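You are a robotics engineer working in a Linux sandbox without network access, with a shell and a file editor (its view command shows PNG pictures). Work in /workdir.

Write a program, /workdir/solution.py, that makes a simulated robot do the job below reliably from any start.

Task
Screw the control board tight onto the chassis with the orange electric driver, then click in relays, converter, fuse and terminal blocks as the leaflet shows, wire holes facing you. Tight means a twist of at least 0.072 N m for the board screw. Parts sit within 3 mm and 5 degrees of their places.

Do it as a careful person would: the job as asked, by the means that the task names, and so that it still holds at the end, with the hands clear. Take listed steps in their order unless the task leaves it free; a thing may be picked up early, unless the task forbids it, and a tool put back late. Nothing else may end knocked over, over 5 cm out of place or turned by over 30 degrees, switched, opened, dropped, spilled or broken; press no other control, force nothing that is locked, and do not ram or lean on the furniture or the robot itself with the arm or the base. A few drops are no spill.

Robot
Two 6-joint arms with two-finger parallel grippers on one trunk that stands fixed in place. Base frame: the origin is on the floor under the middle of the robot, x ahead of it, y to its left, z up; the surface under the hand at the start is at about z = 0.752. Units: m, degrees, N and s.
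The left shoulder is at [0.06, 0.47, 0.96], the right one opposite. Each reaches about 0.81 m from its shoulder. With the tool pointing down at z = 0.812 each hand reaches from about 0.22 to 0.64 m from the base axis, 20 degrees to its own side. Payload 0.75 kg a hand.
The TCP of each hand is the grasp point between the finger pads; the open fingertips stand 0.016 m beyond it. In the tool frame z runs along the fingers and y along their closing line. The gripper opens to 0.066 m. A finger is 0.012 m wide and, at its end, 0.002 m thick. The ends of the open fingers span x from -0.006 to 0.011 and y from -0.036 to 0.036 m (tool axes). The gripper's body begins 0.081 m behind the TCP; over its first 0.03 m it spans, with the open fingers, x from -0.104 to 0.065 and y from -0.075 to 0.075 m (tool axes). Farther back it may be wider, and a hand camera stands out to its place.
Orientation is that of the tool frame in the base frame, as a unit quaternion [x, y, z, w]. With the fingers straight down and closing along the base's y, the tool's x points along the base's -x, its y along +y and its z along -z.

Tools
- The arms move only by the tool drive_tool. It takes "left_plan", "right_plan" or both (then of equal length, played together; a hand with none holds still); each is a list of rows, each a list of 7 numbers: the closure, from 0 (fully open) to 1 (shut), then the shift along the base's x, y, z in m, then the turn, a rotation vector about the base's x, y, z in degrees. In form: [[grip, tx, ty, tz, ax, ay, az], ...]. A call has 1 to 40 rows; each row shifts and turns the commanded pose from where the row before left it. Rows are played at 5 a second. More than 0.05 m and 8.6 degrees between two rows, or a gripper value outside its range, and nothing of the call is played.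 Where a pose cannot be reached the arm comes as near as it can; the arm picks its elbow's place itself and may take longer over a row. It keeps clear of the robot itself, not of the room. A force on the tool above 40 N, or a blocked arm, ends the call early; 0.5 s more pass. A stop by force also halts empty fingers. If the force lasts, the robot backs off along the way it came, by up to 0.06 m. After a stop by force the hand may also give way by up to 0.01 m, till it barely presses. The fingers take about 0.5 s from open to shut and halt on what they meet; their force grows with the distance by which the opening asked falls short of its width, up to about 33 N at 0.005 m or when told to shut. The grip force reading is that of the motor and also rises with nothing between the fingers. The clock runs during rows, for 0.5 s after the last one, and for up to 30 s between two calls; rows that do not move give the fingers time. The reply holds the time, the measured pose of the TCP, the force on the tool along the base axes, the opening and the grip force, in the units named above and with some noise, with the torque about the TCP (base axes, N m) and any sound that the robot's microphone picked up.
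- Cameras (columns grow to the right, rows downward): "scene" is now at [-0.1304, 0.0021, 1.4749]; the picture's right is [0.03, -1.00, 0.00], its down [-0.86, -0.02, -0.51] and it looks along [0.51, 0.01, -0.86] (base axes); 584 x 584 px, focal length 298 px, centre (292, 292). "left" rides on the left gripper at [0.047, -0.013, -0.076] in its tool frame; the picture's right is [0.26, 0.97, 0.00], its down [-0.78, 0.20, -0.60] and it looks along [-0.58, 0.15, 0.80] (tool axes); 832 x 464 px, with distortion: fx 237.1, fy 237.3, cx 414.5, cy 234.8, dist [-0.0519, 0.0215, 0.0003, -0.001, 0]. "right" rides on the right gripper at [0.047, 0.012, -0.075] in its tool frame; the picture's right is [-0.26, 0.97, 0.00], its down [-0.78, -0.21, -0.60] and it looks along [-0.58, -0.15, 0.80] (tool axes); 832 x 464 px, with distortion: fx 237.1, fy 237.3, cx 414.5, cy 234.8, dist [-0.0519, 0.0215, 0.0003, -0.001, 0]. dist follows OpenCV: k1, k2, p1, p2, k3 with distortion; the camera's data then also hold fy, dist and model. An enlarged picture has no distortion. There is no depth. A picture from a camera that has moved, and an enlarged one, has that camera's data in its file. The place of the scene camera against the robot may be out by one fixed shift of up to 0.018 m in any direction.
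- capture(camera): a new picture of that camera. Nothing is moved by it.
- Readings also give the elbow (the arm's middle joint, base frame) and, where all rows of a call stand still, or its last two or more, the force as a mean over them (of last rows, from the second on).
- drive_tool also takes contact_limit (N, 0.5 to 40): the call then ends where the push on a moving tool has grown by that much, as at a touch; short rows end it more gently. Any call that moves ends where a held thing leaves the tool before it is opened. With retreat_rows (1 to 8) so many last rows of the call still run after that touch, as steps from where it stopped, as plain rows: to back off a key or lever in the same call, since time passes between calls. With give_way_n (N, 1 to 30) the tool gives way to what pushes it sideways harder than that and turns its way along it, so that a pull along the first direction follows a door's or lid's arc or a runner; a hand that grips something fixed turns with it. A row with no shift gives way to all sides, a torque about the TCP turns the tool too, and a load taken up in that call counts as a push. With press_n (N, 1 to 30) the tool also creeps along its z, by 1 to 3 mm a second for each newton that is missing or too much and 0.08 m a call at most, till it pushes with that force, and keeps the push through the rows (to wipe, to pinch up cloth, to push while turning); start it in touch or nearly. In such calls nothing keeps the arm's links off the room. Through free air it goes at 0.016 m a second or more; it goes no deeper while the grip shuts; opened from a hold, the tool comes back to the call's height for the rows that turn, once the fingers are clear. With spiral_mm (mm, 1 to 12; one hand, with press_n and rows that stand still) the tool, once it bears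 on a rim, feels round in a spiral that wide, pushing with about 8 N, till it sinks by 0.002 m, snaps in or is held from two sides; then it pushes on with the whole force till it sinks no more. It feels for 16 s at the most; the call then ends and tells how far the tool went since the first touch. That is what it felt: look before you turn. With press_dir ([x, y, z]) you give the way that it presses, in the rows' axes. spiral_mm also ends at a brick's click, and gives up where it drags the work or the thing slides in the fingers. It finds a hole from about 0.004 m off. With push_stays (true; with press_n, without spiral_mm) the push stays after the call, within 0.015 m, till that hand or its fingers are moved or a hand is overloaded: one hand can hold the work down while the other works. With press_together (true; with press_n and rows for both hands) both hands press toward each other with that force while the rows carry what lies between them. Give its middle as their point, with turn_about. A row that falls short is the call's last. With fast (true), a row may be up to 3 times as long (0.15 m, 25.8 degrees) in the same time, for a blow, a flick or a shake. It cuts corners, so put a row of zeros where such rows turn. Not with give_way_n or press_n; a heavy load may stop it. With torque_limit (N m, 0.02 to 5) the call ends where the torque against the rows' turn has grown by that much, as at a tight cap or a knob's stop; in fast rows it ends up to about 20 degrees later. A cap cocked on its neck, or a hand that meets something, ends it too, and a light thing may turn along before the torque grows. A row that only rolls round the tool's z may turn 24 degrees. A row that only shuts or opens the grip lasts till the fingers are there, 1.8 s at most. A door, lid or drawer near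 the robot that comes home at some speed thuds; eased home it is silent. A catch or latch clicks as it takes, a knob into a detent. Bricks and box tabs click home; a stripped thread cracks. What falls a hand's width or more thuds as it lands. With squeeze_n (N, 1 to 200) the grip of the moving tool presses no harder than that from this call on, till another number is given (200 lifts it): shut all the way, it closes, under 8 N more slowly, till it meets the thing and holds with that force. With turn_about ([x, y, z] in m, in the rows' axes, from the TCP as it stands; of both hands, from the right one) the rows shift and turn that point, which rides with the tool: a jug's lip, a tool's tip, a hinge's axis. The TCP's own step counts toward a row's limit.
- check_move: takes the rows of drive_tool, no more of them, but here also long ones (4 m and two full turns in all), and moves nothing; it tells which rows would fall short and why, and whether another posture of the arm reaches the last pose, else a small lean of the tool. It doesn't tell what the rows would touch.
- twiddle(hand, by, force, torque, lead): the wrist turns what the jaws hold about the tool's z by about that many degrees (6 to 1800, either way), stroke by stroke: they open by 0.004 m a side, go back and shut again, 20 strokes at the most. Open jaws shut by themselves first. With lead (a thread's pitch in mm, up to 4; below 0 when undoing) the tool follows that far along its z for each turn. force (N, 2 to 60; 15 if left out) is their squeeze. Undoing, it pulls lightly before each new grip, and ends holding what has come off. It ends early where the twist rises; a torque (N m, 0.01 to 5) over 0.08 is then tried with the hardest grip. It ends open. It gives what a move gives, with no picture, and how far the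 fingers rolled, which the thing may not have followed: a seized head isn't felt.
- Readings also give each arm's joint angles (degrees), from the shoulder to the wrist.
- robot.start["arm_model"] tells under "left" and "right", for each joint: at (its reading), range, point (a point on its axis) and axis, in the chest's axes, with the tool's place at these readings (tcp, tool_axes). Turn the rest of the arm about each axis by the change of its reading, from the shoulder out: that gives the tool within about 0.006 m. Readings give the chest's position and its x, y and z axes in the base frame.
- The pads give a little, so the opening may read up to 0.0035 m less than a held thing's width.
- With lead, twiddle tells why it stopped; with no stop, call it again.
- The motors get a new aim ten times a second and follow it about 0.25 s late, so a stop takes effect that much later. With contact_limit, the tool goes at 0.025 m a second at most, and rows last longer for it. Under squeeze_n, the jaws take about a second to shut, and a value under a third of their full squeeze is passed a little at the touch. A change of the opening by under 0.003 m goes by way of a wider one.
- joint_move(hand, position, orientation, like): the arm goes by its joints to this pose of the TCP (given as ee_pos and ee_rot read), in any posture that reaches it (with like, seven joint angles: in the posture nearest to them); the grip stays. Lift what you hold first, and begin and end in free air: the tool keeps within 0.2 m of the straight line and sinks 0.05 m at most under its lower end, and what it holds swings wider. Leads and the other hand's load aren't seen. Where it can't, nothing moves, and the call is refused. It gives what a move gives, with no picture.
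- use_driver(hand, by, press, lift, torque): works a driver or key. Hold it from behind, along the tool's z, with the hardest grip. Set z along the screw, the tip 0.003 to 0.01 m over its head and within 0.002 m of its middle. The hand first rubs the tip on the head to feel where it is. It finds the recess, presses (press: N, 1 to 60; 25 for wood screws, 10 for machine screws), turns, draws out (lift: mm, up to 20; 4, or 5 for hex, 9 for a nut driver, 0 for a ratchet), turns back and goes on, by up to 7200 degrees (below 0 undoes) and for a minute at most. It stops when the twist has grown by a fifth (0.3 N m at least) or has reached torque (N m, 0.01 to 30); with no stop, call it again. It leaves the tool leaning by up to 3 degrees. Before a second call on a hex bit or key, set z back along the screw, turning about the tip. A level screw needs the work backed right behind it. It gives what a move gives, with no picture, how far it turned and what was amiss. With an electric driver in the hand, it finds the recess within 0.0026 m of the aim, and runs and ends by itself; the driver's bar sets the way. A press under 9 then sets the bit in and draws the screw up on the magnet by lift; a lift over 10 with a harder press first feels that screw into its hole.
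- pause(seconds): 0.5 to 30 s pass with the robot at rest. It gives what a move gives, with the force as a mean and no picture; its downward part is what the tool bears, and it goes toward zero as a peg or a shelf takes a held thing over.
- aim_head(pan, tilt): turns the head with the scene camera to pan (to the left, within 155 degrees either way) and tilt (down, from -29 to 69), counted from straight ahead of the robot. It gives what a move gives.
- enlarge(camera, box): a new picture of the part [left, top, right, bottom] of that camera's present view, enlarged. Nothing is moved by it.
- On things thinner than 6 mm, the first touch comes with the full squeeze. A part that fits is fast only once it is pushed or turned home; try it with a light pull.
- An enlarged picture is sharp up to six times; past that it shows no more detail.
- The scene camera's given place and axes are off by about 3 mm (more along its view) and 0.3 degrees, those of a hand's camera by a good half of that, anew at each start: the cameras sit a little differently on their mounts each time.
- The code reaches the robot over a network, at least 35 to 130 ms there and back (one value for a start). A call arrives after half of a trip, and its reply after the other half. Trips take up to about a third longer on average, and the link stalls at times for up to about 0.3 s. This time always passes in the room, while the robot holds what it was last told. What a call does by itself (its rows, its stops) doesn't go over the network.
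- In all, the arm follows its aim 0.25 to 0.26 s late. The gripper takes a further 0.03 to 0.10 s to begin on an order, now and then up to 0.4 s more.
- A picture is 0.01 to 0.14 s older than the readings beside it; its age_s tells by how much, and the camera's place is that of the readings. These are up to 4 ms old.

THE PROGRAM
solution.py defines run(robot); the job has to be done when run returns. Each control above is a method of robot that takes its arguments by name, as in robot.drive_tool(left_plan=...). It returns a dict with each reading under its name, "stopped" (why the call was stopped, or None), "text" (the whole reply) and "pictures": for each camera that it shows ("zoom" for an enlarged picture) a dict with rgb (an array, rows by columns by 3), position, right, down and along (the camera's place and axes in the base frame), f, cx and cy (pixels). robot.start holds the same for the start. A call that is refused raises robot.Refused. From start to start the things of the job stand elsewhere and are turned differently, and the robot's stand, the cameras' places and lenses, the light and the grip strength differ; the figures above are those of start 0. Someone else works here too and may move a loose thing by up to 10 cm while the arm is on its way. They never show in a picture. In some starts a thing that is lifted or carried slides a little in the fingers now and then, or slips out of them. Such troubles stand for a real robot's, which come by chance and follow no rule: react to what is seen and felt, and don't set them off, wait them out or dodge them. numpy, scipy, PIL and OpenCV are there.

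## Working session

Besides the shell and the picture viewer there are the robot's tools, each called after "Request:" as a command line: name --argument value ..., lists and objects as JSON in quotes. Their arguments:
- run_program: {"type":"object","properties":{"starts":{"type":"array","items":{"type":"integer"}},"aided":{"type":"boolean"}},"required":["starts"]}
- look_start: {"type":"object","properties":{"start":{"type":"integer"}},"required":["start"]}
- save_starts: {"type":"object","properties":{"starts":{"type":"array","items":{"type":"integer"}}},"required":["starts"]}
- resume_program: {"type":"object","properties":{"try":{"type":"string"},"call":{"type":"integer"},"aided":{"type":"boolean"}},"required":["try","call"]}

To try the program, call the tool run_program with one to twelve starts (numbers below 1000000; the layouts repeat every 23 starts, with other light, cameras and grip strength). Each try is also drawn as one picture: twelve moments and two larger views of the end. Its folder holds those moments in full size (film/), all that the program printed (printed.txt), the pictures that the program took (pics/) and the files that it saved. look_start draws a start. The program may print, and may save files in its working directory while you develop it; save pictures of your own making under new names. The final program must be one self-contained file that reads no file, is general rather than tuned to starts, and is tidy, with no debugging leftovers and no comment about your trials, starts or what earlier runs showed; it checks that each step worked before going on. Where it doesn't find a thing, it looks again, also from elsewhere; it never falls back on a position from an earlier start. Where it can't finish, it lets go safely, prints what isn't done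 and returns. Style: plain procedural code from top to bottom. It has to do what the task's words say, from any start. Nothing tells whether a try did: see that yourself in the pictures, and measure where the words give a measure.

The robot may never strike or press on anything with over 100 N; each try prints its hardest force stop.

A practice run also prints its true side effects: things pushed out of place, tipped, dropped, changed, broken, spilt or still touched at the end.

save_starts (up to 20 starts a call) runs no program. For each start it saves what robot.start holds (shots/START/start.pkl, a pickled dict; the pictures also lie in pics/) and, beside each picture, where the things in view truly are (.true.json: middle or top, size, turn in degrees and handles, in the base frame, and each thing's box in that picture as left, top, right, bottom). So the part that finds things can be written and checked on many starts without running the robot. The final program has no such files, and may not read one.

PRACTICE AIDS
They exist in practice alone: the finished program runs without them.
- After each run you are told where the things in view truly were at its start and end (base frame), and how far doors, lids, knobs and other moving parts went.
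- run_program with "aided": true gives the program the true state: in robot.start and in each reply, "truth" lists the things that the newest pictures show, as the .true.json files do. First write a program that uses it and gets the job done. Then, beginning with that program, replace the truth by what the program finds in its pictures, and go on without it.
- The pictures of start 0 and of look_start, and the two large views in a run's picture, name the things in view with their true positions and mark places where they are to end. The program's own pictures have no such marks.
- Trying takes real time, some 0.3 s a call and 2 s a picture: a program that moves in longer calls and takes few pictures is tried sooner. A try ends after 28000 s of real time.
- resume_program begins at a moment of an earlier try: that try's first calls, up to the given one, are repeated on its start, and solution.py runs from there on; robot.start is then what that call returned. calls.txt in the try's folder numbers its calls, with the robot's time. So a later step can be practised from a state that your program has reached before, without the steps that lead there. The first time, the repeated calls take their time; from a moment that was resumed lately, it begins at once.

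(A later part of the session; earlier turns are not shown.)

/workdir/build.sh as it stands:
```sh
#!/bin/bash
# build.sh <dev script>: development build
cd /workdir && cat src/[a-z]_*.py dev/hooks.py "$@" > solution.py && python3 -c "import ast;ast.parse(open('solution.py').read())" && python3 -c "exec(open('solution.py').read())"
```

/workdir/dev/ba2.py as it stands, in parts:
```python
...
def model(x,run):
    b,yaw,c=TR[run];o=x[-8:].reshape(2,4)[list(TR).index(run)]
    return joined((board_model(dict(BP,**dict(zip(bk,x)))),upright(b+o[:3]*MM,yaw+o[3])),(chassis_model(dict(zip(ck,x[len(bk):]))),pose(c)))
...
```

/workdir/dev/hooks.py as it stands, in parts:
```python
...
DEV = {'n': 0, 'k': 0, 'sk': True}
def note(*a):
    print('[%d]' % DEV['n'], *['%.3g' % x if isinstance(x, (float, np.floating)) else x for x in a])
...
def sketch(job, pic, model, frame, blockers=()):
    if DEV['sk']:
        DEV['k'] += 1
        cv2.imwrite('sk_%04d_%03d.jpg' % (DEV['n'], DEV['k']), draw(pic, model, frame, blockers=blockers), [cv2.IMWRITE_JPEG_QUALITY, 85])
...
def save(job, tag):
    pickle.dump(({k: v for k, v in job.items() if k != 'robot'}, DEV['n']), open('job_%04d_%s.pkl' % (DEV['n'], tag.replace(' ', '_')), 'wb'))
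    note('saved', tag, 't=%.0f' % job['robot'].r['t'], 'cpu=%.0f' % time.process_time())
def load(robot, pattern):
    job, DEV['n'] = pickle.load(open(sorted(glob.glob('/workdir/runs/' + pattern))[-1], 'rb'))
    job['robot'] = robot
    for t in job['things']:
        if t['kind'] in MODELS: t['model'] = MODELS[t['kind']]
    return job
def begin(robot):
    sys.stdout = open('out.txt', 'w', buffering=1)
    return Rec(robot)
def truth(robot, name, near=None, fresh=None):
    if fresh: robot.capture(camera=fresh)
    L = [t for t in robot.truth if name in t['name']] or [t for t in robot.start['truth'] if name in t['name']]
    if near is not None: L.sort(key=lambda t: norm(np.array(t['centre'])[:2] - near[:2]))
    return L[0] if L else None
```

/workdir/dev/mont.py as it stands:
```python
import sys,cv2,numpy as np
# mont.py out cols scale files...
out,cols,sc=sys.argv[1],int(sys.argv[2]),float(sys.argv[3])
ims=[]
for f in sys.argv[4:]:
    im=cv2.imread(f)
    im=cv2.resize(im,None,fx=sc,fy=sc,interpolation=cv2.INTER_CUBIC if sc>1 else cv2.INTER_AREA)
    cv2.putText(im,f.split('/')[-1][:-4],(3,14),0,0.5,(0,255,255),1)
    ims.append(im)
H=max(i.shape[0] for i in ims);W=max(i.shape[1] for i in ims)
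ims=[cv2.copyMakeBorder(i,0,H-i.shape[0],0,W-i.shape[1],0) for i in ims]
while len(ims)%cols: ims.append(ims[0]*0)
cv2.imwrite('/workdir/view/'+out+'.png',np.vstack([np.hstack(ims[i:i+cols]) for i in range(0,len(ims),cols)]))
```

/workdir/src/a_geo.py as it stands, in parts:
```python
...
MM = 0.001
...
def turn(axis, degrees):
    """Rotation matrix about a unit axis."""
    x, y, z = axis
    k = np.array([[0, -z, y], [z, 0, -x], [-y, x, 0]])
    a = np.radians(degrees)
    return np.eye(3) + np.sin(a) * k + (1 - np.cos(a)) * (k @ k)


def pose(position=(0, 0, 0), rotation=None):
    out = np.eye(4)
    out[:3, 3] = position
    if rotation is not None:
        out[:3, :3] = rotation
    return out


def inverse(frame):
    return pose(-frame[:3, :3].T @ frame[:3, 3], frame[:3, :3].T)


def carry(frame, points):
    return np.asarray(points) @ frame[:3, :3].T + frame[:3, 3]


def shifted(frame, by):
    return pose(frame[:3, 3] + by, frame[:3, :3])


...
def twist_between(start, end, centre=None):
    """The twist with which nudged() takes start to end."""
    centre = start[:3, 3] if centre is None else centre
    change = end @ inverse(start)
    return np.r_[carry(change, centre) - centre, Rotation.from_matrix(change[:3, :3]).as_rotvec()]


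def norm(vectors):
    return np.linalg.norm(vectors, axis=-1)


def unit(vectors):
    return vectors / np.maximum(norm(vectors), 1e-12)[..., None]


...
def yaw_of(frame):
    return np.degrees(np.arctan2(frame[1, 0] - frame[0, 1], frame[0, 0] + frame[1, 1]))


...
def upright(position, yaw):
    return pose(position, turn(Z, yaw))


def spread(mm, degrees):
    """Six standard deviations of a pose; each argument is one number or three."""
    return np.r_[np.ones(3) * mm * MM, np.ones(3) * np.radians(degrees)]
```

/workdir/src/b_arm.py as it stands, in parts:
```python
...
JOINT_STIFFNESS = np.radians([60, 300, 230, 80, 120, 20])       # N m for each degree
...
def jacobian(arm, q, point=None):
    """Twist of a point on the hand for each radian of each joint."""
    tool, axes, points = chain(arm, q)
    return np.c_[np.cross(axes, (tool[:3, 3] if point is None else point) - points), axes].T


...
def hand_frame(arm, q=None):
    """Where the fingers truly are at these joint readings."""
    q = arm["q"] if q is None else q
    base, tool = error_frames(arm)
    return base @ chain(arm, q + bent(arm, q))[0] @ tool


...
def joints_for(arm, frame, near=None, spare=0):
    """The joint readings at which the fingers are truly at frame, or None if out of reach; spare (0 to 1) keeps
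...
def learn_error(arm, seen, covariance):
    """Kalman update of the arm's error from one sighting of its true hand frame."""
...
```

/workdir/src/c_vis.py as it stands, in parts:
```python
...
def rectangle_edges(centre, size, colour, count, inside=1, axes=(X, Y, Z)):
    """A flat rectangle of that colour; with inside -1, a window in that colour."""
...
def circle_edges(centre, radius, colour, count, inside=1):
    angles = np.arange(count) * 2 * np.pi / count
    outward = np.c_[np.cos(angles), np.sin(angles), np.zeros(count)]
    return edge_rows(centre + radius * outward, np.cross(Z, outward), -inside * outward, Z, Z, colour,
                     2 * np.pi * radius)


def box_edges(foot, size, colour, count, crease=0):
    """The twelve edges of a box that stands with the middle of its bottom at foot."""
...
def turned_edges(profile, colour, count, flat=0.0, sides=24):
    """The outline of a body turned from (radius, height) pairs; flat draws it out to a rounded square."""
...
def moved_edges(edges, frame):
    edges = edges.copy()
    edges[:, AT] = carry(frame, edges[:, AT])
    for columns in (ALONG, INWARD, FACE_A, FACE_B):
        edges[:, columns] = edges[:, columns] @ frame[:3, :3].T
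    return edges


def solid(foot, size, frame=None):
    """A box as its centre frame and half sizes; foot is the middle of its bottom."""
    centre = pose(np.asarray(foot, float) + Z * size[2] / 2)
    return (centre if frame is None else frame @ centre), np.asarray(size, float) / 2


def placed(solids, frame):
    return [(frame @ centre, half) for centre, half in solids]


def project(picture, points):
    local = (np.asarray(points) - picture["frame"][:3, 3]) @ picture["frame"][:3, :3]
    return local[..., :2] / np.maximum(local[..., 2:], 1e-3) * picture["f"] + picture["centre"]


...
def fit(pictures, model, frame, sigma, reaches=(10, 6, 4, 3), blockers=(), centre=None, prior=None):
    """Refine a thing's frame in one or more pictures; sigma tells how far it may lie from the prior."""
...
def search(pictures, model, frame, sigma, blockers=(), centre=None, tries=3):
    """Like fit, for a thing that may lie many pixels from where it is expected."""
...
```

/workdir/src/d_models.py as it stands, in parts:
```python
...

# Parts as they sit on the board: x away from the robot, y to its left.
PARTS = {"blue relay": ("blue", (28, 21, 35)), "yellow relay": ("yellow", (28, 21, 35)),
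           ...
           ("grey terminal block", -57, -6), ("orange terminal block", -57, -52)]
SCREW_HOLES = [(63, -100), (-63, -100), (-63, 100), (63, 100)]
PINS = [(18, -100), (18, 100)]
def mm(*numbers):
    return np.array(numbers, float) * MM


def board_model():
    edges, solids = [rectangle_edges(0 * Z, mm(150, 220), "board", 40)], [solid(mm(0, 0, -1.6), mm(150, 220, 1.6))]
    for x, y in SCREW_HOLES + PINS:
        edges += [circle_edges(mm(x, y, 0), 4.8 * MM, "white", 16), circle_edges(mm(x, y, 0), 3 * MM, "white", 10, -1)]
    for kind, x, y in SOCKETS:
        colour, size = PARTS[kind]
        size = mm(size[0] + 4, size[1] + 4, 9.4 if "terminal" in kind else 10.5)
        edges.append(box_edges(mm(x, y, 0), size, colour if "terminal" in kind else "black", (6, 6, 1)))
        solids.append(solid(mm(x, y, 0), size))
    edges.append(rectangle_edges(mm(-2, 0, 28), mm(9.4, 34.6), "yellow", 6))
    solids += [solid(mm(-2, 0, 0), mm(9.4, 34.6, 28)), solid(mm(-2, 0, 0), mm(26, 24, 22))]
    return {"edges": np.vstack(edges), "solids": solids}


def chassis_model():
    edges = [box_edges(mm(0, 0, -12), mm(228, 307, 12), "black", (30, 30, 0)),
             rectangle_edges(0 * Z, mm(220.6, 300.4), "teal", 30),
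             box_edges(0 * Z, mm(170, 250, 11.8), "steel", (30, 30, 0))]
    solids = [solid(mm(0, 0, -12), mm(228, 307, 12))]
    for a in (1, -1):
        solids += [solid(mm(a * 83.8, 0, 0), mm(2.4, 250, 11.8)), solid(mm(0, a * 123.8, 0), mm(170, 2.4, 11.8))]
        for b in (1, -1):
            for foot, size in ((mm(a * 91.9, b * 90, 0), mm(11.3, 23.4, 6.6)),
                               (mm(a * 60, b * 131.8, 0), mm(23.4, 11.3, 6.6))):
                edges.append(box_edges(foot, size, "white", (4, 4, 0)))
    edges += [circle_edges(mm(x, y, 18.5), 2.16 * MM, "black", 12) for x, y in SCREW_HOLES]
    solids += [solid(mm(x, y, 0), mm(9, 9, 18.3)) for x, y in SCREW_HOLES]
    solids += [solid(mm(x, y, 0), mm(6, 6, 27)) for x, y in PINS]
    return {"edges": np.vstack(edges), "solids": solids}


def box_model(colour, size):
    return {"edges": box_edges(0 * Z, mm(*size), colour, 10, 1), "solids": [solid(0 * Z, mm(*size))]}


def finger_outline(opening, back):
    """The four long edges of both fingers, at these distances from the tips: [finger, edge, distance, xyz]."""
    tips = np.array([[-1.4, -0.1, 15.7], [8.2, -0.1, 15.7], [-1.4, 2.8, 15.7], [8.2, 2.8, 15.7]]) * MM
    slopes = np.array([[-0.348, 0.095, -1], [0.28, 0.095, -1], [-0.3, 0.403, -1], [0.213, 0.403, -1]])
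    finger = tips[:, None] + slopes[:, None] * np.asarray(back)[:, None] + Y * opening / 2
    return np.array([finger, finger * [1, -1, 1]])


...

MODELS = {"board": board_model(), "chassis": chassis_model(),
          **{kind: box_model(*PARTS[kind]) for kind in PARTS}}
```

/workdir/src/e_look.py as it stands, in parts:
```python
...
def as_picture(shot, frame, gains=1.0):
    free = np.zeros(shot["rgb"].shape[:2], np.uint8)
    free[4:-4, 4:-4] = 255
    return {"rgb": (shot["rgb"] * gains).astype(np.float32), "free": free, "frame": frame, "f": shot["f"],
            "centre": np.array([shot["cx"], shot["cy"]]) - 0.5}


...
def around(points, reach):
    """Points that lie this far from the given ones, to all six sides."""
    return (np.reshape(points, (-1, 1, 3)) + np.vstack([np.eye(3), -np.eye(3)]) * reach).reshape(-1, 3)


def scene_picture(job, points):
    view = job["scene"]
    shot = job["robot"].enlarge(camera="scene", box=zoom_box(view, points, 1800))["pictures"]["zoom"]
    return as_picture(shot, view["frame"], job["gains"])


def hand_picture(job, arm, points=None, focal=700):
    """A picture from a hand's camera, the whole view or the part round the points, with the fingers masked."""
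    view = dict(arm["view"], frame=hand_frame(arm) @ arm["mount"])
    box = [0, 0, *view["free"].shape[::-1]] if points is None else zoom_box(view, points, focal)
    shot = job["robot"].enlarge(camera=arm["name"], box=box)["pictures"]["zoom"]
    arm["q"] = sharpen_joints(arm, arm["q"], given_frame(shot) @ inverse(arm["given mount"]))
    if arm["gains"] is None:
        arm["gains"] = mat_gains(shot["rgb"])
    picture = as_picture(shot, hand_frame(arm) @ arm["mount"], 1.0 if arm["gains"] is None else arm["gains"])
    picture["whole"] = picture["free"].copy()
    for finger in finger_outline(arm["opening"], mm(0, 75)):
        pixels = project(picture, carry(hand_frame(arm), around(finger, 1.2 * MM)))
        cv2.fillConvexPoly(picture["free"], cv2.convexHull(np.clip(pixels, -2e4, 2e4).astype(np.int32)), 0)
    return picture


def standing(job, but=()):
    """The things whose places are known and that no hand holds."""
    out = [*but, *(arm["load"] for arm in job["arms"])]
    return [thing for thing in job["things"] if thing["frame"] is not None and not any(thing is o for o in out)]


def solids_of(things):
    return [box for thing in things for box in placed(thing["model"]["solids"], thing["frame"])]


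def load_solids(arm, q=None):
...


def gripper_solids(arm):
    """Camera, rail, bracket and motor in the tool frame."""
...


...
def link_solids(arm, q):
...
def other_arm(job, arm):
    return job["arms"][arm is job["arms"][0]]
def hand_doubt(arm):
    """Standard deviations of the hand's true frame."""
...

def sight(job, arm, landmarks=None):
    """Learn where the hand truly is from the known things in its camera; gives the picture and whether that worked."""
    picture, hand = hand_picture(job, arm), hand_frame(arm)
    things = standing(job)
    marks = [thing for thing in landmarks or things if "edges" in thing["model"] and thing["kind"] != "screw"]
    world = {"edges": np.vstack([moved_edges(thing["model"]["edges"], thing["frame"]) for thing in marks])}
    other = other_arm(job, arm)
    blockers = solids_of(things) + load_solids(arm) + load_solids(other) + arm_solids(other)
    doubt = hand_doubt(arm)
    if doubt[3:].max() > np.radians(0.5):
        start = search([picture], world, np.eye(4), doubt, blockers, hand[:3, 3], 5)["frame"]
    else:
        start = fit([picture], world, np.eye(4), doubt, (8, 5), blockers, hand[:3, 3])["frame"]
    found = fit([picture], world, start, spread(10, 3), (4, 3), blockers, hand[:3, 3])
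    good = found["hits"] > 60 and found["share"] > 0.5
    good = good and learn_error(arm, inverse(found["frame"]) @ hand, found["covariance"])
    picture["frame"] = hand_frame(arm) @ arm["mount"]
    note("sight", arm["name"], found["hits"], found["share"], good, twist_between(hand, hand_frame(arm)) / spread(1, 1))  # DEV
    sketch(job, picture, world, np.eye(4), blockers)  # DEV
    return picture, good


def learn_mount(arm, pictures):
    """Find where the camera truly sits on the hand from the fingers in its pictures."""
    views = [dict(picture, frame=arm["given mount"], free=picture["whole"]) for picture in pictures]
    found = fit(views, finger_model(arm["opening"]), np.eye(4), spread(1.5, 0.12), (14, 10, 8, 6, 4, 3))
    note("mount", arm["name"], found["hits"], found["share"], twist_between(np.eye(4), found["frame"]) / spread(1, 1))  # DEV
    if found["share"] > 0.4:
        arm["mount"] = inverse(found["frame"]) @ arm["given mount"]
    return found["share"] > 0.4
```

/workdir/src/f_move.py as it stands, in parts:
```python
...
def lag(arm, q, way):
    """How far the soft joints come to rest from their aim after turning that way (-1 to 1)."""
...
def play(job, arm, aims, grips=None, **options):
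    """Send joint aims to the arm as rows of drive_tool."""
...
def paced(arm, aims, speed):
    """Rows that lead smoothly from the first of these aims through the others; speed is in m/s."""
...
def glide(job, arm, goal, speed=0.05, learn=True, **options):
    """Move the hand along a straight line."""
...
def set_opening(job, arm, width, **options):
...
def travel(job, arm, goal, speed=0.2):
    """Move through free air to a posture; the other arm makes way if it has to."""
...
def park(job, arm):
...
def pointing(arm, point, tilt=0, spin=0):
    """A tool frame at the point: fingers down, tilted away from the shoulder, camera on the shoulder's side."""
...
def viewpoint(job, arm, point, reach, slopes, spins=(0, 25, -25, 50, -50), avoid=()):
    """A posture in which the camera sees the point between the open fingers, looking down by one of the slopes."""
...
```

View /workdir/view/a.jpg

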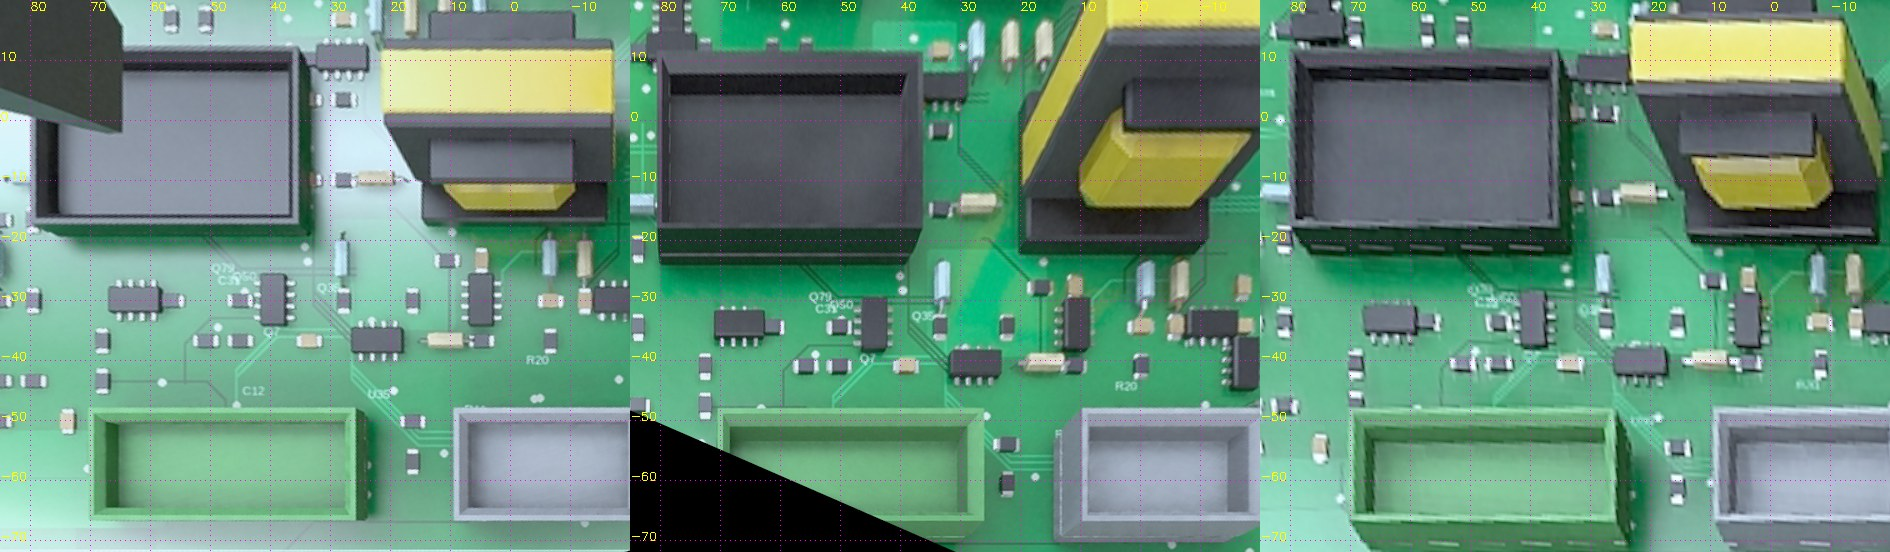

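```bash
cd /workdir && python3 - <<'E'
s=open('src/d_models.py').read()
a=s.index("# Parts as they sit");b=s.index("SCREW_HOLES =")
s=s[:a]+'''# Colour, size and socket height of the parts as they sit on the board: x away from the robot, y to its left.
PARTS = {"blue relay": ("blue", (28, 21, 35), 10), "yellow relay": ("yellow", (28, 21, 35), 10),
         "converter": ("white", (25, 40, 18), 8), "fuse": ("red", (12, 28, 26), 11),
         "green terminal block": ("green", (14, 40, 22), 9), "grey terminal block": ("grey", (14, 26, 22), 9),
         "orange terminal block": ("orange", (14, 20, 22), 9)}
# The leaflet's plan, in its order.
SOCKETS = [("blue relay", 48.3, 56.3), ("yellow relay", 48.3, 19), ("yellow relay", 48.3, -19),
           ("blue relay", 48.3, -56.3), ("converter", -1.8, 58.1), ("fuse", -1.8, -55.3),
           ("green terminal block", -57, 48), ("grey terminal block", -57, -6), ("orange terminal block", -57, -52.2)]
'''+s[b:]
a=s.index("def board_model");b=s.index("def chassis_model")
s=s[:a]+'''def board_model():
    edges, solids = [rectangle_edges(0 * Z, mm(150, 220), "board", 40)], [solid(mm(0, 0, -1.6), mm(150, 220, 1.6))]
    for x, y in SCREW_HOLES + PINS:
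        edges += [circle_edges(mm(x, y, 0.1), 5.1 * MM, "white", 32),
                  circle_edges(mm(x, y, 0.1), 3 * MM, "white", 24, -1)]
    for kind, x, y in SOCKETS:
        colour, size, height = PARTS[kind]
        size = mm(size[0] + 4.6, size[1] + 4.6, height)
        edges.append(box_edges(mm(x, y, 0), size, colour if "terminal" in kind else "black", (8, 8, 2)))
        solids.append(solid(mm(x, y, 0), size))
    edges.append(rectangle_edges(mm(-2, 0, 28), mm(9.3, 34.4), "yellow", 6))
    solids += [solid(mm(-2, 0, 0), mm(13, 34.4, 28)), solid(mm(-2, 0, 0), mm(27, 24, 22))]
    return {"edges": np.vstack(edges), "solids": solids}


'''+s[b:]
s=s.replace('''def finger_outline(''','''def screw_model():
    profile = [(0, 0), (2.1, 0), (2.45, 0.5), (2.45, 16), (4.5, 16), (4.5, 18.5), (3.2, 20), (0, 20)]
    return {"edges": turned_edges(profile, "metal", 30, sides=32),
            "solids": [solid(0 * Z, mm(3.4, 3.4, 16)), solid(mm(0, 0, 16), mm(6.4, 6.4, 3))]}


def driver_model():
    """The tip of the bit is the origin."""
    handle = [(0, 112), (0.1, 112), (3, 112.8), (5.2, 115), (6, 118), (6, 214), (5.2, 217), (3, 219.2), (0.1, 220),
              (0, 220)]
    bit = [(0, 0), (0.6, 0), (3, 5), (3, 84)]
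    return {"edges": np.vstack([turned_edges(handle, "orange", 36, 15 * MM), turned_edges(bit, "black", 60)]),
            "solids": [solid(0 * Z, mm(1, 1, 86)), solid(mm(0, 0, 86), mm(24, 24, 26)),
                       solid(mm(0, 0, 96), mm(76, 10, 12)), solid(mm(0, 0, 114), mm(38, 38, 104))]}


def finger_outline(''')
a=s.index("MODELS =")
s=s[:a]+'''MODELS = {"board": board_model(), "chassis": chassis_model(), "screw": screw_model(), "driver": driver_model(),
          **{kind: box_model(*PARTS[kind][:2]) for kind in PARTS}}
'''
open('src/d_models.py','w').write(s)

s=open('src/e_look.py').read()
a=s.index("def sight(");b=s.index("def learn_mount")
s=s[:a]+'''def landmarks(job, but=()):
    """The edges of all that stands on the bench, as one model."""
    marks = [thing for thing in standing(job, but) if "edges" in thing["model"] and thing["kind"] != "screw"]
    return {"edges": np.vstack([moved_edges(thing["model"]["edges"], thing["frame"]) for thing in marks])}


def blockers_for(job, but=()):
    """All that may hide something from a camera."""
    solids = solids_of(standing(job, but))
    for arm in job["arms"]:
        solids += [] if any(arm["load"] is thing for thing in but) else load_solids(arm)
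    return solids


def sight(job, arm):
    """Learn where the hand truly is from the known things in its camera; tells whether that worked."""
    picture = hand_picture(job, arm)
    hand, doubt = hand_frame(arm), hand_doubt(arm)
    world, blockers = landmarks(job), blockers_for(job)
    if doubt[3:].max() > np.radians(0.5):
        start = search([picture], world, np.eye(4), doubt, blockers, hand[:3, 3], 5)["frame"]
    else:
        start = fit([picture], world, np.eye(4), doubt, (8, 5), blockers, hand[:3, 3])["frame"]
    found = fit([picture], world, start, spread(10, 3), (4, 3), blockers, hand[:3, 3])
    good = found["hits"] > 40 and found["share"] > 0.5
    good = good and learn_error(arm, inverse(found["frame"]) @ hand, found["covariance"])
    note("sight", arm["name"], found["hits"], found["share"], good, twist_between(hand, hand_frame(arm)) / spread(1, 1))  # DEV
    sketch(job, picture, world, found["frame"], blockers)  # DEV
    return good


def pin_down(job, picture, point):
    """Correct a picture's frame by the known things that it shows round a point."""
    found = fit([picture], landmarks(job), np.eye(4), spread(0.5, 0.1), (8, 5, 3, 3), blockers_for(job), point)
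    note("pin", found["hits"], found["share"], twist_between(np.eye(4), found["frame"], point) / spread(1, 1))  # DEV
    if found["hits"] > 25 and found["share"] > 0.5:
        picture["frame"] = inverse(found["frame"]) @ picture["frame"]
    return picture


'''+s[b:]
s=s.replace('''    return as_picture(shot, view["frame"], job["gains"])
''','''    picture = as_picture(shot, view["frame"], job["gains"])
    for arm in job["arms"]:
        mask_arm(picture, arm)
    return picture
''')
s=s.replace('''    for finger in finger_outline(arm["opening"], mm(0, 75)):
        pixels = project(picture, carry(hand_frame(arm), around(finger, 1.2 * MM)))
        cv2.fillConvexPoly(picture["free"], cv2.convexHull(np.clip(pixels, -2e4, 2e4).astype(np.int32)), 0)
    return picture
''','''    for finger in finger_outline(arm["opening"], mm(0, 75)):
        paint(picture["free"], picture, carry(hand_frame(arm), around(finger, 1.2 * MM)), 0)
    mask_arm(picture, other_arm(job, arm))
    return picture
''')
s=s.replace('''def scene_picture(''','''def corners(box):
    return carry(box[0], np.array([(a, b, c) for a in (-1, 1) for b in (-1, 1) for c in (-1, 1)]) * box[1])


def paint(mask, picture, points, value):
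    """Fill the outline that the points have in the picture, if they lie before the camera."""
    if carry(inverse(picture["frame"]), points)[:, 2].min() > 2 * MM:
        pixels = np.clip(project(picture, points), -2e4, 2e4).round().astype(np.int32)
        cv2.fillConvexPoly(mask, cv2.convexHull(pixels), value)
    return mask


def mask_arm(picture, arm):
    hand = hand_frame(arm)
    for finger in finger_outline(arm["opening"], mm(0, 80)):
        paint(picture["free"], picture, carry(hand, around(finger, 1.5 * MM)), 0)
    for box in placed(gripper_solids(arm), hand) + link_solids(arm, arm["q"]):
        paint(picture["free"], picture, corners(box), 0)


def scene_picture(''')
open('src/e_look.py','w').write(s)
E
cat > dev/x.py <<'E'

PAD = mm(3.4, 0, 11)
def grip_frame(point, spin, pitch):
    return pose(point, turn(Z, spin) @ turn(Y, 180 - pitch)) @ pose(-PAD)
def thing_of(job, kind, i=0): return [t for t in job['things'] if t['kind'] == kind][i]
def settle(job, arm, goal, tol=1.0, tries=4):
    for _ in range(tries):
        glide(job, arm, goal)
        miss = twist_between(goal, hand_frame(arm))[:3] / MM
        if norm(miss * [1, 1, 0.6]) < tol: break
def pick(job, arm, thing, grip, width, lift=0.04, size=0.03, sig=None, **k):
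    g = thing['frame'] @ grip; hover = shifted(g, unit(Z - g[:3, 2]) * 0.055)
    travel(job, arm, joints_for(arm, hover)); sight(job, arm)
    mid = carry(thing['frame'], grip[:3, 3])
    pics = [hand_picture(job, arm, around(mid, size)), scene_picture(job, around(mid, size))]
    bl = blockers_for(job, [thing])
    r = search(pics, thing['model'], thing['frame'], spread((1.5, 1.5, 0.5), (0.3, 0.3, 1.5)) if sig is None else sig, bl)
    note('thing', r['hits'], r['share'], twist_between(thing['frame'], r['frame']) / spread(1, 1)); thing['frame'] = r['frame']
    for p in pics: sketch(job, p, thing['model'], r['frame'], bl)
    set_opening(job, arm, width + 0.014)
    settle(job, arm, thing['frame'] @ grip, 1.2)
    r = set_opening(job, arm, 0, **k); note('opening', arm['opening'] * 1000, r[arm['name'] + '_finger_force'], twist_between(thing['frame'] @ grip, hand_frame(arm)) / spread(1, 1))
    arm['load'], arm['hold'] = thing, inverse(hand_frame(arm)) @ thing['frame']
    arm['hold'][1, 3] = inverse(grip)[1, 3]
    glide(job, arm, shifted(thing['frame'] @ grip, Z * lift))
def measure(job, arm, size=0.03, watch=False, sig=None, at=(0, 0, 0), own=True):
    thing = arm['load']; o = other_arm(job, arm)
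    mid = carry(hand_frame(arm) @ arm['hold'], at)
    pics = [pin_down(job, scene_picture(job, around(mid, size)), mid)]
    if watch: pics.append(pin_down(job, hand_picture(job, o, around(mid, size), 1100), mid))
    if own: pics.append(hand_picture(job, arm, around(mid, size)))
    f = hand_frame(arm) @ arm['hold']; bl = blockers_for(job, [thing])
    r = search(pics, thing['model'], f, spread(1, 2) if sig is None else sig, bl, carry(hand_frame(arm), PAD))
    hold = inverse(hand_frame(arm)) @ r['frame']
    note('load', r['hits'], r['share'], 'in hand', twist_between(arm['hold'], hold, PAD) / spread(1, 1), 'origin', (r['frame'] - f)[:3, 3] * 1000)
    for p in pics: sketch(job, p, thing['model'], r['frame'], bl)
    arm['hold'] = hold
    return r['frame']
def push(job, arm, goal, force, point, still=2, speed=0.02, **k):
    q = joints_for(arm, goal, arm['q'])
    give = (jacobian(arm, q, point)[:3].T @ force) / JOINT_STIFFNESS
    way = np.tanh((joints_for(arm, shifted(goal, unit(force) * 2 * MM), q) - arm['q']) / 0.05)
    a0 = arm['q'] - lag(arm, arm['q'], way); a1 = q - lag(arm, q, way)
    rows = paced(arm, [arm['aim'], a0], 0.15) + paced(arm, [a0, a1], speed) + paced(arm, [a1, a1 + give], 0.04)
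    r = play(job, arm, rows + rows[-1:] * still, **k)
    note('push', force, twist_between(goal, hand_frame(arm), point) / spread(1, 1), arm['force'])
    return r
E
cat > dev/e8.py <<'E'

def run(robot):
    robot=begin(robot);job=load(robot,'012*/job*end.pkl');L,R=job['arms']
    d=thing_of(job,'driver');d['frame']=pose([0.5755,-0.338,0.746])
    c=thing_of(job,'chassis')['frame'];board=thing_of(job,'board');seat=c@pose(mm(0,0,20.1))
    for spin in (0,-90):
        for pitch in range(0,60,5):
            g=grip_frame(mm(-2,0,19),spin,pitch);q=[joints_for(L,f@g,spare=1) for f in (board['frame'],seat,shifted(seat,Z*.03))]
            if all(x is not None for x in q): note(spin,pitch,q[0],q[1]);break
    pick(job,L,board,g,0.03,0.045,0.1)
    sight(job,L);measure(job,L,0.14);save(job,'lifted')
    travel(job,L,joints_for(L,shifted(seat,Z*.03)@inverse(L['hold'])),0.12)
    travel(job,R,viewpoint(job,R,carry(seat,mm(0,-90,0)),0.2,(35,45)));sight(job,R);sight(job,L)
    glide(job,L,shifted(seat,Z*.014)@inverse(L['hold']))
    measure(job,L,0.14,True);save(job,'over')
    settle(job,L,shifted(seat,Z*.012)@inverse(L['hold']))
    push(job,L,seat@inverse(L['hold']),-Z*2,seat[:3,3])
    f=measure(job,L,0.14,True);note('seat',twist_between(seat,f)/spread(1,1))
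    set_opening(job,L,0.045);L['load']=None;board['frame']=f
    glide(job,L,shifted(hand_frame(L),Z*.05));set_opening(job,L,0.066);park(job,L)
    pics=[scene_picture(job,around(seat[:3,3],0.14)),hand_picture(job,R,around(seat[:3,3],0.1))]
    r=search(pics,board['model'],seat,spread(1.5,1));note('seat',r['share'],twist_between(seat,r['frame'])/spread(1,1),truth(robot,'control board'))
    board['frame']=r['frame'];save(job,'board')
E
./build.sh dev/x.py dev/e8.py; tail -3 runs/012*/calls.txt | cut -c1-200
```

```text
79 98.3 s enlarge
80 98.4 s enlarge
81 102.5 s drive_tool
```

Request:
resume_program --try "012_start0" --call 81 --aided true

```text
start 0: the program ran to its end; ended at 143 s after 32 calls; force stops 0; side effects: none; picture: runs/013_start0/film.png
truly, at the start (base frame, m): control board middle [0.374, 0.239, 0.775], turned -86.0 degrees; board screw middle [0.487, -0.31, 0.75], turned 18.0 degrees; board screw middle [0.313, -0.168, 0.75], turned 0.0 degrees; board screw middle [0.329, -0.235, 0.75], turned 98.0 degrees; board screw middle [0.499, -0.431, 0.75], turned 150.0 degrees; blue relay middle [0.425, 0.432, 0.757], turned 49.0 degrees; yellow relay middle [0.588, 0.327, 0.761], turned -63.0 degrees; yellow relay middle [0.499, 0.501, 0.757], turned -95.0 degrees; blue relay middle [0.273, -0.005, 0.757], turned 63.0 degrees; white converter middle [0.594, 0.108, 0.749], turned 131.0 degrees; red fuse carrier middle [0.702, 0.248, 0.753], turned -32.0 degrees; grey terminal block middle [0.561, -0.081, 0.751], turned -171.0 degrees; green terminal block middle [0.376, -0.221, 0.751], turned 4.0 degrees; orange terminal block middle [0.589, -0.192, 0.751], turned -65.0 degrees; control chassis middle [0.43, -0.05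, 0.765], turned -90.0 degrees; electric cross screwdriver middle [0.574, -0.338, 0.899], turned -90.0 degrees
truly, at the end (base frame, m): control board middle [0.429, -0.049, 0.785], turned -90.0 degrees; board screw middle [0.487, -0.31, 0.75], turned 18.0 degrees; board screw middle [0.313, -0.168, 0.75], turned 0.0 degrees; board screw middle [0.329, -0.235, 0.75], turned 98.0 degrees; board screw middle [0.499, -0.431, 0.75], turned 150.0 degrees; blue relay middle [0.425, 0.432, 0.757], turned 49.0 degrees; yellow relay middle [0.588, 0.327, 0.761], turned -63.0 degrees; yellow relay middle [0.499, 0.501, 0.757], turned -95.0 degrees; blue relay middle [0.273, -0.005, 0.757], turned 63.0 degrees; white converter middle [0.594, 0.108, 0.749], turned 131.0 degrees; red fuse carrier middle [0.702, 0.248, 0.753], turned -32.0 degrees; grey terminal block middle [0.561, -0.081, 0.751], turned -171.0 degrees; green terminal block middle [0.376, -0.221, 0.751], turned 4.0 degrees; orange terminal block middle [0.589, -0.192, 0.751], turned -65.0 degrees; terminal tray middle [0.415, -0.37, 0.744], turned -90.0 degrees; control chassis middle [0.43, -0.05, 0.765], turned -90.0 degrees
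truly, parts that move: electric cross screwdriver shaft turns from 0 (shut) to 360 (open) degrees: -0 at the start, -0 to -0 on the way, -0 at the end; way bar (green end pushed in: it drives in; red: o slides from -5 (shut) to 5 (open) mm: 5 at the start, 5 to 5 on the way, 5 at the end
```

```bash
cd /workdir && ls -d runs/* | tail -1; cat $(ls -d runs/* | tail -1)/out.txt | cut -c1-220
```

```text
runs/013_start0
[81] 0 25 [-45.61  20.05 125.45  46.45  25.93 -92.81] [-60.96  64.54  34.73  21.73  70.08 -68.17]
[81] -90 15 [-29.65  21.64 118.83 -25.03  33.73  74.5 ] [-51.38  65.29  31.06 -11.32  72.32  39.58]
[83] sight left 512 0.868 True [-0.36  0.06 -0.11 -0.08 -0.    0.03]
[85] thing 854 0.877 [-0.05 -0.05  0.13 -0.05  0.03 -0.05]
[87] glide miss [ 2.23  0.03  1.46 -0.08 -0.36  0.19] [0.8 0.1 1.1]
[88] glide miss [ 0.79 -0.52  0.52  0.   -0.19 -0.02] [ 0.2 -0.2  0.1]
[89] opening 25.4 32.8 [ 0.58 -0.43  0.51 -0.12 -0.09 -0.08]
[90] glide miss [-4.11  3.31 -4.14  0.34  0.56  0.15] [ 0.5  0.2 -3.4]
[91] sight left 82 0.759 True [ 0.25 -0.37  0.13  0.01 -0.    0.03]
[92] pin 13 1 [ 0.08  0.11  0.16  0.01 -0.02 -0.  ]
[93] load 653 0.895 in hand [ 0.2  -0.16  0.23 -0.23 -0.01  0.13] origin [-0.08  0.12 -0.26]
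[93] saved lifted t=115 cpu=2
[96] sight right 162 0.664 True [-0.25  0.07  0.01  0.03  0.1   0.08]
[97] sight left 63 0.926 True [ 0.55 -0.18  0.08  0.01  0.06  0.11]
[98] glide miss [-2.05  2.67 -4.15  0.8   0.71 -0.41] [-3.9  5.2  0. ]
[99] pin 320 0.812 [-0.17  0.04  0.22  0.02 -0.04  0.01]
[100] pin 70 0.886 [ 0.01 -0.19 -0.32  0.04  0.01 -0.04]
[101] load 933 0.873 in hand [ 0.21 -0.04 -0.1   0.03 -0.55  0.  ] origin [-0.05  0.03  0.04]
[101] saved over t=125 cpu=3
[102] glide miss [-0.25  2.07 -1.46  0.42  0.15  0.23] [-1.  -0.5 -1.3]
[103] glide miss [-0.29  0.69  0.38  0.26 -0.02  0.09] [-4.9  5.5 -2.2]
[104] push [-0. -0. -2.] [ 0.78  0.77 -0.01 -0.2   0.1  -0.04] [ 1.2 -1.1  6. ]
[105] pin 320 0.812 [-0.05  0.18  0.04 -0.02  0.01 -0.  ]
[106] pin 78 0.867 [ 0.12 -0.11 -0.17  0.06  0.03 -0.04]
[107] load 892 0.859 in hand [-0.03 -0.02 -0.1  -0.18 -0.04  0.09] origin [ 0.05 -0.02  0.11]
[107] seat [-0.44  0.35 -0.13 -0.19  0.01 -0.12]
[109] glide miss [-0.4   0.5   4.13 -0.15 -0.25 -0.25] [-3.9  5.2 -0.7]
[113] seat 0.893 [-0.27  0.62 -0.65 -0.13  0.05 -0.07] {'name': 'control board', 'centre': [0.429, -0.049, 0.785], 'size': [0.22, 0.15, 0.03], 'yaw': -90.0, 'tilt': 0, 'foot_top_z': [0.77, 0.8]}
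[113] saved board t=143 cpu=4
```

```bash
cd /workdir && cat > dev/e9.py <<'E'

def run(robot):
    robot=begin(robot);job=load(robot,'013*/job*board.pkl');L,R=job['arms']
    board=thing_of(job,'board')
    for (x,y),hole,pitch in (((0.487,-0.31),0,10),((0.329,-0.235),1,0)):
        s={'kind':'screw','model':MODELS['screw'],'frame':pose([x,y,0.74])};job['things'].append(s)
        g=inverse(s['frame'])@pointing(R,carry(s['frame'],mm(0,0,17.3)),pitch)@pose(-PAD)
        pick(job,R,s,g,0.009,0.04,0.018,spread((1.5,1.5,0.3),(1,1,0.01)))
        measure(job,R,0.018,sig=spread(1,3),at=mm(0,0,10))
        h=carry(board['frame'],mm(*SCREW_HOLES[hole],0))
        now=hand_frame(R)@R['hold'];spin=yaw_of(pointing(R,h)@pose(rotation=turn(Y,180)))-yaw_of(pointing(R,now[:3,3])@pose(rotation=turn(Y,180)))
        seat=upright(h,yaw_of(now)+spin)
        travel(job,R,joints_for(R,shifted(seat,Z*.02)@inverse(R['hold'])))
        travel(job,L,viewpoint(job,L,h,0.2,(30,40,22)));sight(job,L)
        glide(job,R,shifted(seat,Z*.005)@inverse(R['hold']));sight(job,R)
        measure(job,R,0.02,True,spread(1,3),mm(0,0,8));save(job,'over')
        settle(job,R,shifted(seat,Z*.003)@inverse(R['hold']),0.7)
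        for dz in (-2,-5,-8):
            push(job,R,shifted(seat,Z*dz*MM)@inverse(R['hold']),-Z*.01,h)
            f=measure(job,R,0.02,True,spread(1,3),mm(0,0,8));note('seat',twist_between(seat,f)/spread(1,1))
            if f[2,3]>h[2]+(dz+1.5)*MM: break
        s['frame']=f;set_opening(job,R,0.02);R['load']=None
        glide(job,R,shifted(hand_frame(R),Z*.04));set_opening(job,R,0.066)
        pics=[scene_picture(job,around(h,0.03)),hand_picture(job,L,around(h+Z*.008,0.02),1100),hand_picture(job,R,around(h+Z*.008,0.02))]
        r=search(pics,s['model'],f,spread(1,4),blockers_for(job,[s]));note('left at',r['share'],twist_between(seat,r['frame'])/spread(1,1),truth(robot,'board screw',h))
        s['frame']=r['frame'];save(job,'screw')
E
./build.sh dev/x.py dev/e9.py; tail -3 runs/013*/calls.txt | cut -c1-200
```

```text
111 142.9 s drive_tool
112 142.9 s enlarge
113 143.0 s enlarge
```

Request:
resume_program --try "013_start0" --call 113 --aided true

```text
start 0: the program ran to its end; ended at 216 s after 74 calls; force stops 0; side effects: none; picture: runs/014_start0/film.png
truly, at the start (base frame, m): control board middle [0.374, 0.239, 0.775], turned -86.0 degrees; board screw middle [0.487, -0.31, 0.75], turned 18.0 degrees; board screw middle [0.313, -0.168, 0.75], turned 0.0 degrees; board screw middle [0.329, -0.235, 0.75], turned 98.0 degrees; board screw middle [0.499, -0.431, 0.75], turned 150.0 degrees; blue relay middle [0.425, 0.432, 0.757], turned 49.0 degrees; yellow relay middle [0.588, 0.327, 0.761], turned -63.0 degrees; yellow relay middle [0.499, 0.501, 0.757], turned -95.0 degrees; blue relay middle [0.273, -0.005, 0.757], turned 63.0 degrees; white converter middle [0.594, 0.108, 0.749], turned 131.0 degrees; red fuse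 carrier middle [0.702, 0.248, 0.753], turned -32.0 degrees; grey terminal block middle [0.561, -0.081, 0.751], turned -171.0 degrees; green terminal block middle [0.376, -0.221, 0.751], turned 4.0 degrees; orange terminal block middle [0.589, -0.192, 0.751], turned -65.0 degrees; control chassis middle [0.43, -0.05, 0.765], turned -90.0 degrees; electric cross screwdriver middle [0.574, -0.338, 0.899], turned -90.0 degrees
truly, at the end (base frame, m): control board middle [0.43, -0.049, 0.785], turned -90.0 degrees; board screw middle [0.493, -0.15, 0.77], turned 34.0 degrees; board screw middle [0.313, -0.168, 0.75], turned 0.0 degrees; board screw middle [0.358, -0.165, 0.763], turned -11.0 degrees; blue relay middle [0.425, 0.432, 0.757], turned 49.0 degrees; yellow relay middle [0.588, 0.327, 0.761], turned -63.0 degrees; yellow relay middle [0.499, 0.501, 0.757], turned -95.0 degrees; blue relay middle [0.273, -0.005, 0.757], turned 63.0 degrees; white converter middle [0.594, 0.108, 0.749], turned 131.0 degrees; red fuse carrier middle [0.702, 0.248, 0.753], turned -32.0 degrees; grey terminal block middle [0.561, -0.081, 0.751], turned -171.0 degrees; green terminal block middle [0.376, -0.221, 0.751], turned 4.0 degrees; orange terminal block middle [0.589, -0.192, 0.751], turned -65.0 degrees; control chassis middle [0.43, -0.05, 0.765], turned -90.0 degrees; terminal tray middle [0.415, -0.37, 0.744], turned -90.0 degrees; electric cross screwdriver shaft middle [0.575, -0.338, 0.795], turned to -0.0 degrees (shut 0.0, open 360.0)
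truly, parts that move: electric cross screwdriver shaft turns from 0 (shut) to 360 (open) degrees: -0 at the start, -0 to -0 on the way, -0 at the end; way bar (green end pushed in: it drives in; red: o slides from -5 (shut) to 5 (open) mm: 5 at the start, 5 to 5 on the way, 5 at the end
```

```bash
cd /workdir && ls -d runs/* | tail -1; cat $(ls -d runs/* | tail -1)/out.txt | grep -v pin | cut -c1-220; ls $(ls -d runs/* | tail -1) | tr '\n' ' '
```

```text
runs/014_start0
[115] sight right 51 0.823 True [ 0.29  0.14  0.06  0.17  0.1  -0.15]
[117] thing 48 0.565 [-0.37  0.14  0.15  0.06 -0.47  0.  ]
[119] glide miss [ 1.75  0.28  0.85  0.26 -0.16 -0.07] [-0.3  0.6  2.1]
[120] glide miss [ 0.12 -0.35  0.01  0.1   0.12  0.15] [ 2.1  0.6 -1. ]
[121] opening 8 32.8 [ 0.09 -0.36  0.06  0.12  0.12  0.04]
[122] glide miss [-2.18 -1.21 -4.12 -0.18  0.46 -0.1 ] [ 0.4 -0.1 -2.7]
[124] load 39 0.812 in hand [ 0.24 -0.17 -0.81  0.58  0.79 -0.01] origin [-0.46 -0.54  0.76]
[127] sight left 646 0.844 True [-0.07 -0.02 -0.33  0.   -0.11 -0.17]
[128] glide miss [-1.18  0.52  0.06  0.    0.2   0.16] [-2.2 -0.6  0.7]
[129] sight right 263 0.705 True [ 0.29 -0.05 -0.77 -0.07 -0.13  0.13]
[132] load 41 0.612 in hand [ 0.2  -0.18  0.11 -1.02 -0.9   0.08] origin [-0.    0.15 -0.15]
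[132] saved over t=163 cpu=1
[133] glide miss [-1.25 -1.25 -0.7  -0.19  0.15  0.11] [-1.5 -2.1  0.3]
[134] glide miss [-0.42 -0.83 -0.56 -0.02  0.13 -0.23] [-3.6 -2.   0.6]
[135] glide miss [ 0.4  -0.55  0.54 -0.25 -0.15  0.22] [-1.9 -2.1  0.2]
[136] glide miss [ 0.17  0.91  0.61  0.26 -0.04 -0.22] [-0.2 -0.2  0.1]
[137] push [-0.   -0.   -0.01] [ 0.82 -0.43  1.58 -0.12 -0.15  0.32] [-0.6 -0.6  1.7]
[140] load 16 0.356 in hand [ 0.12  0.13  0.09  0.87 -0.47 -0.18] origin [ 0.11 -0.08 -0.11]
[140] seat [ 1.17 -0.13 -0.57 -0.52 -1.12  0.4 ]
[141] push [-0.   -0.   -0.01] [-0.22 -0.94 -0.01 -0.23  0.18  0.19] [-2.2 -1.2  1. ]
[144] load 7 0.304 in hand [-0.27  0.08 -0.22  0.31  0.21 -0.05] origin [0.14 0.09 0.27]
[144] seat [ 0.   -0.1  -4.76 -0.54  0.11  0.24]
[145] push [-0.   -0.   -0.01] [ 0.71 -0.29  1.21  0.05  0.01  0.24] [ 0.5 -0.2  1.7]
[148] load 6 0.333 in hand [-0.04 -0.13 -0.03 -0.02 -0.09 -0.01] origin [ 0.12 -0.07  0.04]
[148] seat [ 0.85  0.13 -6.83  0.14 -0.09  0.31]
[150] glide miss [-0.26 -0.16 -2.4  -0.13  0.3   0.09] [ 0.7  0.  -1.8]
[154] left at 0.495 [ 1.1  -0.21 -8.21  1.42 -1.4   0.65] {'name': 'board screw', 'centre': [0.493, -0.15, 0.77], 'size': [0.009, 0.009, 0.02], 'yaw': 34.0, 'tilt': 0, 'foot_top_z': [0.76, 0.78]}
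[154] saved screw t=179 cpu=2
[156] sight right 203 0.717 True [-0.36 -0.23  0.37 -0.04 -0.02 -0.05]
[158] thing 51 0.637 [ 0.18 -0.75  0.03 -0.03 -0.93  0.  ]
[160] glide miss [0.23 1.54 1.1  0.14 0.16 0.02] [-0.4  0.1  1.4]
[161] glide miss [ 1.5   1.03  0.35  0.24 -0.29  0.07] [ 0.7  0.9 -0.2]
[162] glide miss [ 1.02  0.59  0.33  0.15 -0.19  0.04] [ 1.   0.8 -1.1]
[163] opening 7.8 32.9 [ 0.55  0.28  0.39  0.04 -0.1   0.05]
[164] glide miss [-1.44 -1.44 -1.56  0.02 -0.07  0.01] [-0.4  0.7 -3.2]
[166] load 22 0.688 in hand [ 0.67 -0.4   0.01 -0.19  0.73 -0.24] origin [-0.45 -0.85 -0.01]
[170] sight left 576 0.826 True [-0.16  0.03 -0.25  0.07 -0.03  0.03]
[171] glide miss [-0.11 -0.12 -0.63  0.13 -0.13  0.03] [-0.2 -0.3  1.6]
[172] sight right 275 0.77 True [-0.07  0.42  0.1   0.02  0.03  0.03]
[175] load 34 0.531 in hand [-0.65 -0.35 -0.88 -1.35  3.14  0.05] origin [-0.28 -0.19  0.98]
[175] saved over t=205 cpu=3
[176] glide miss [ 1.02  0.42  0.83 -0.18  0.18 -0.29] [ 2.3  2.9 -1.5]
[177] glide miss [ 0.56  0.14 -0.15 -0.15  0.08 -0.06] [ 2.7  2.  -2.5]
[178] push [-0.   -0.   -0.01] [ 0.22  0.15  1.    0.05 -0.13 -0.05] [-0.4 -0.2  6.4]
[181] load 26 0.448 in hand [ 0.27 -0.03 -0.81 -0.29 -0.52  0.08] origin [-0.18 -0.08  0.78]
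[181] seat [ 0.16  0.62 -0.1   0.69 -0.32 -0.04]
[183] glide miss [ 0.97  1.16  1.06 -0.03  0.12  0.18] [ 0.3  0.3 -1.6]
[187] left at 0.238 [-1.93 -0.42 -1.07  5.89 -8.94 -0.09] {'name': 'board screw', 'centre': [0.358, -0.165, 0.763], 'size': [0.009, 0.009, 0.02], 'yaw': -11.0, 'tilt': 114, 'foot_top_z': [0.754, 0.772]}
[187] saved screw t=216 cpu=4
calls.txt film film.png job_0132_over.pkl job_0154_screw.pkl job_0175_over.pkl job_0187_screw.pkl log2.pkl out.txt pics printed.txt sk_0115_001.jpg sk_0117_002.jpg sk_0117_003.jpg sk_0124_004.jpg sk_0124_005.jpg sk_0127_006.jpg sk_0129_007.jpg sk_0132_008.jpg sk_0132_009.jpg sk_0132_010.jpg sk_0140_011.jpg sk_0140_012.jpg sk_0140_013.jpg sk_0144_014.jpg sk_0144_015.jpg sk_0144_016.jpg sk_0148_017.jpg sk_0148_018.jpg sk_0148_019.jpg sk_0156_020.jpg sk_0158_021.jpg sk_0158_022.jpg sk_0166_023.jpg sk_0166_024.jpg sk_0170_025.jpg sk_0172_026.jpg sk_0175_027.jpg sk_0175_028.jpg sk_0175_029.jpg sk_0181_030.jpg sk_0181_031.jpg sk_0181_032.jpg solution.py 
```

```bash
cd /workdir && R=runs/014_start0 && python3 dev/mont.py a 3 0.75 $R/sk_0132_00[89].jpg $R/sk_0132_010.jpg $R/sk_0181_03[012].jpg $R/sk_0117_00[23].jpg $R/sk_0144_015.jpg
```

```text
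(no output)
```

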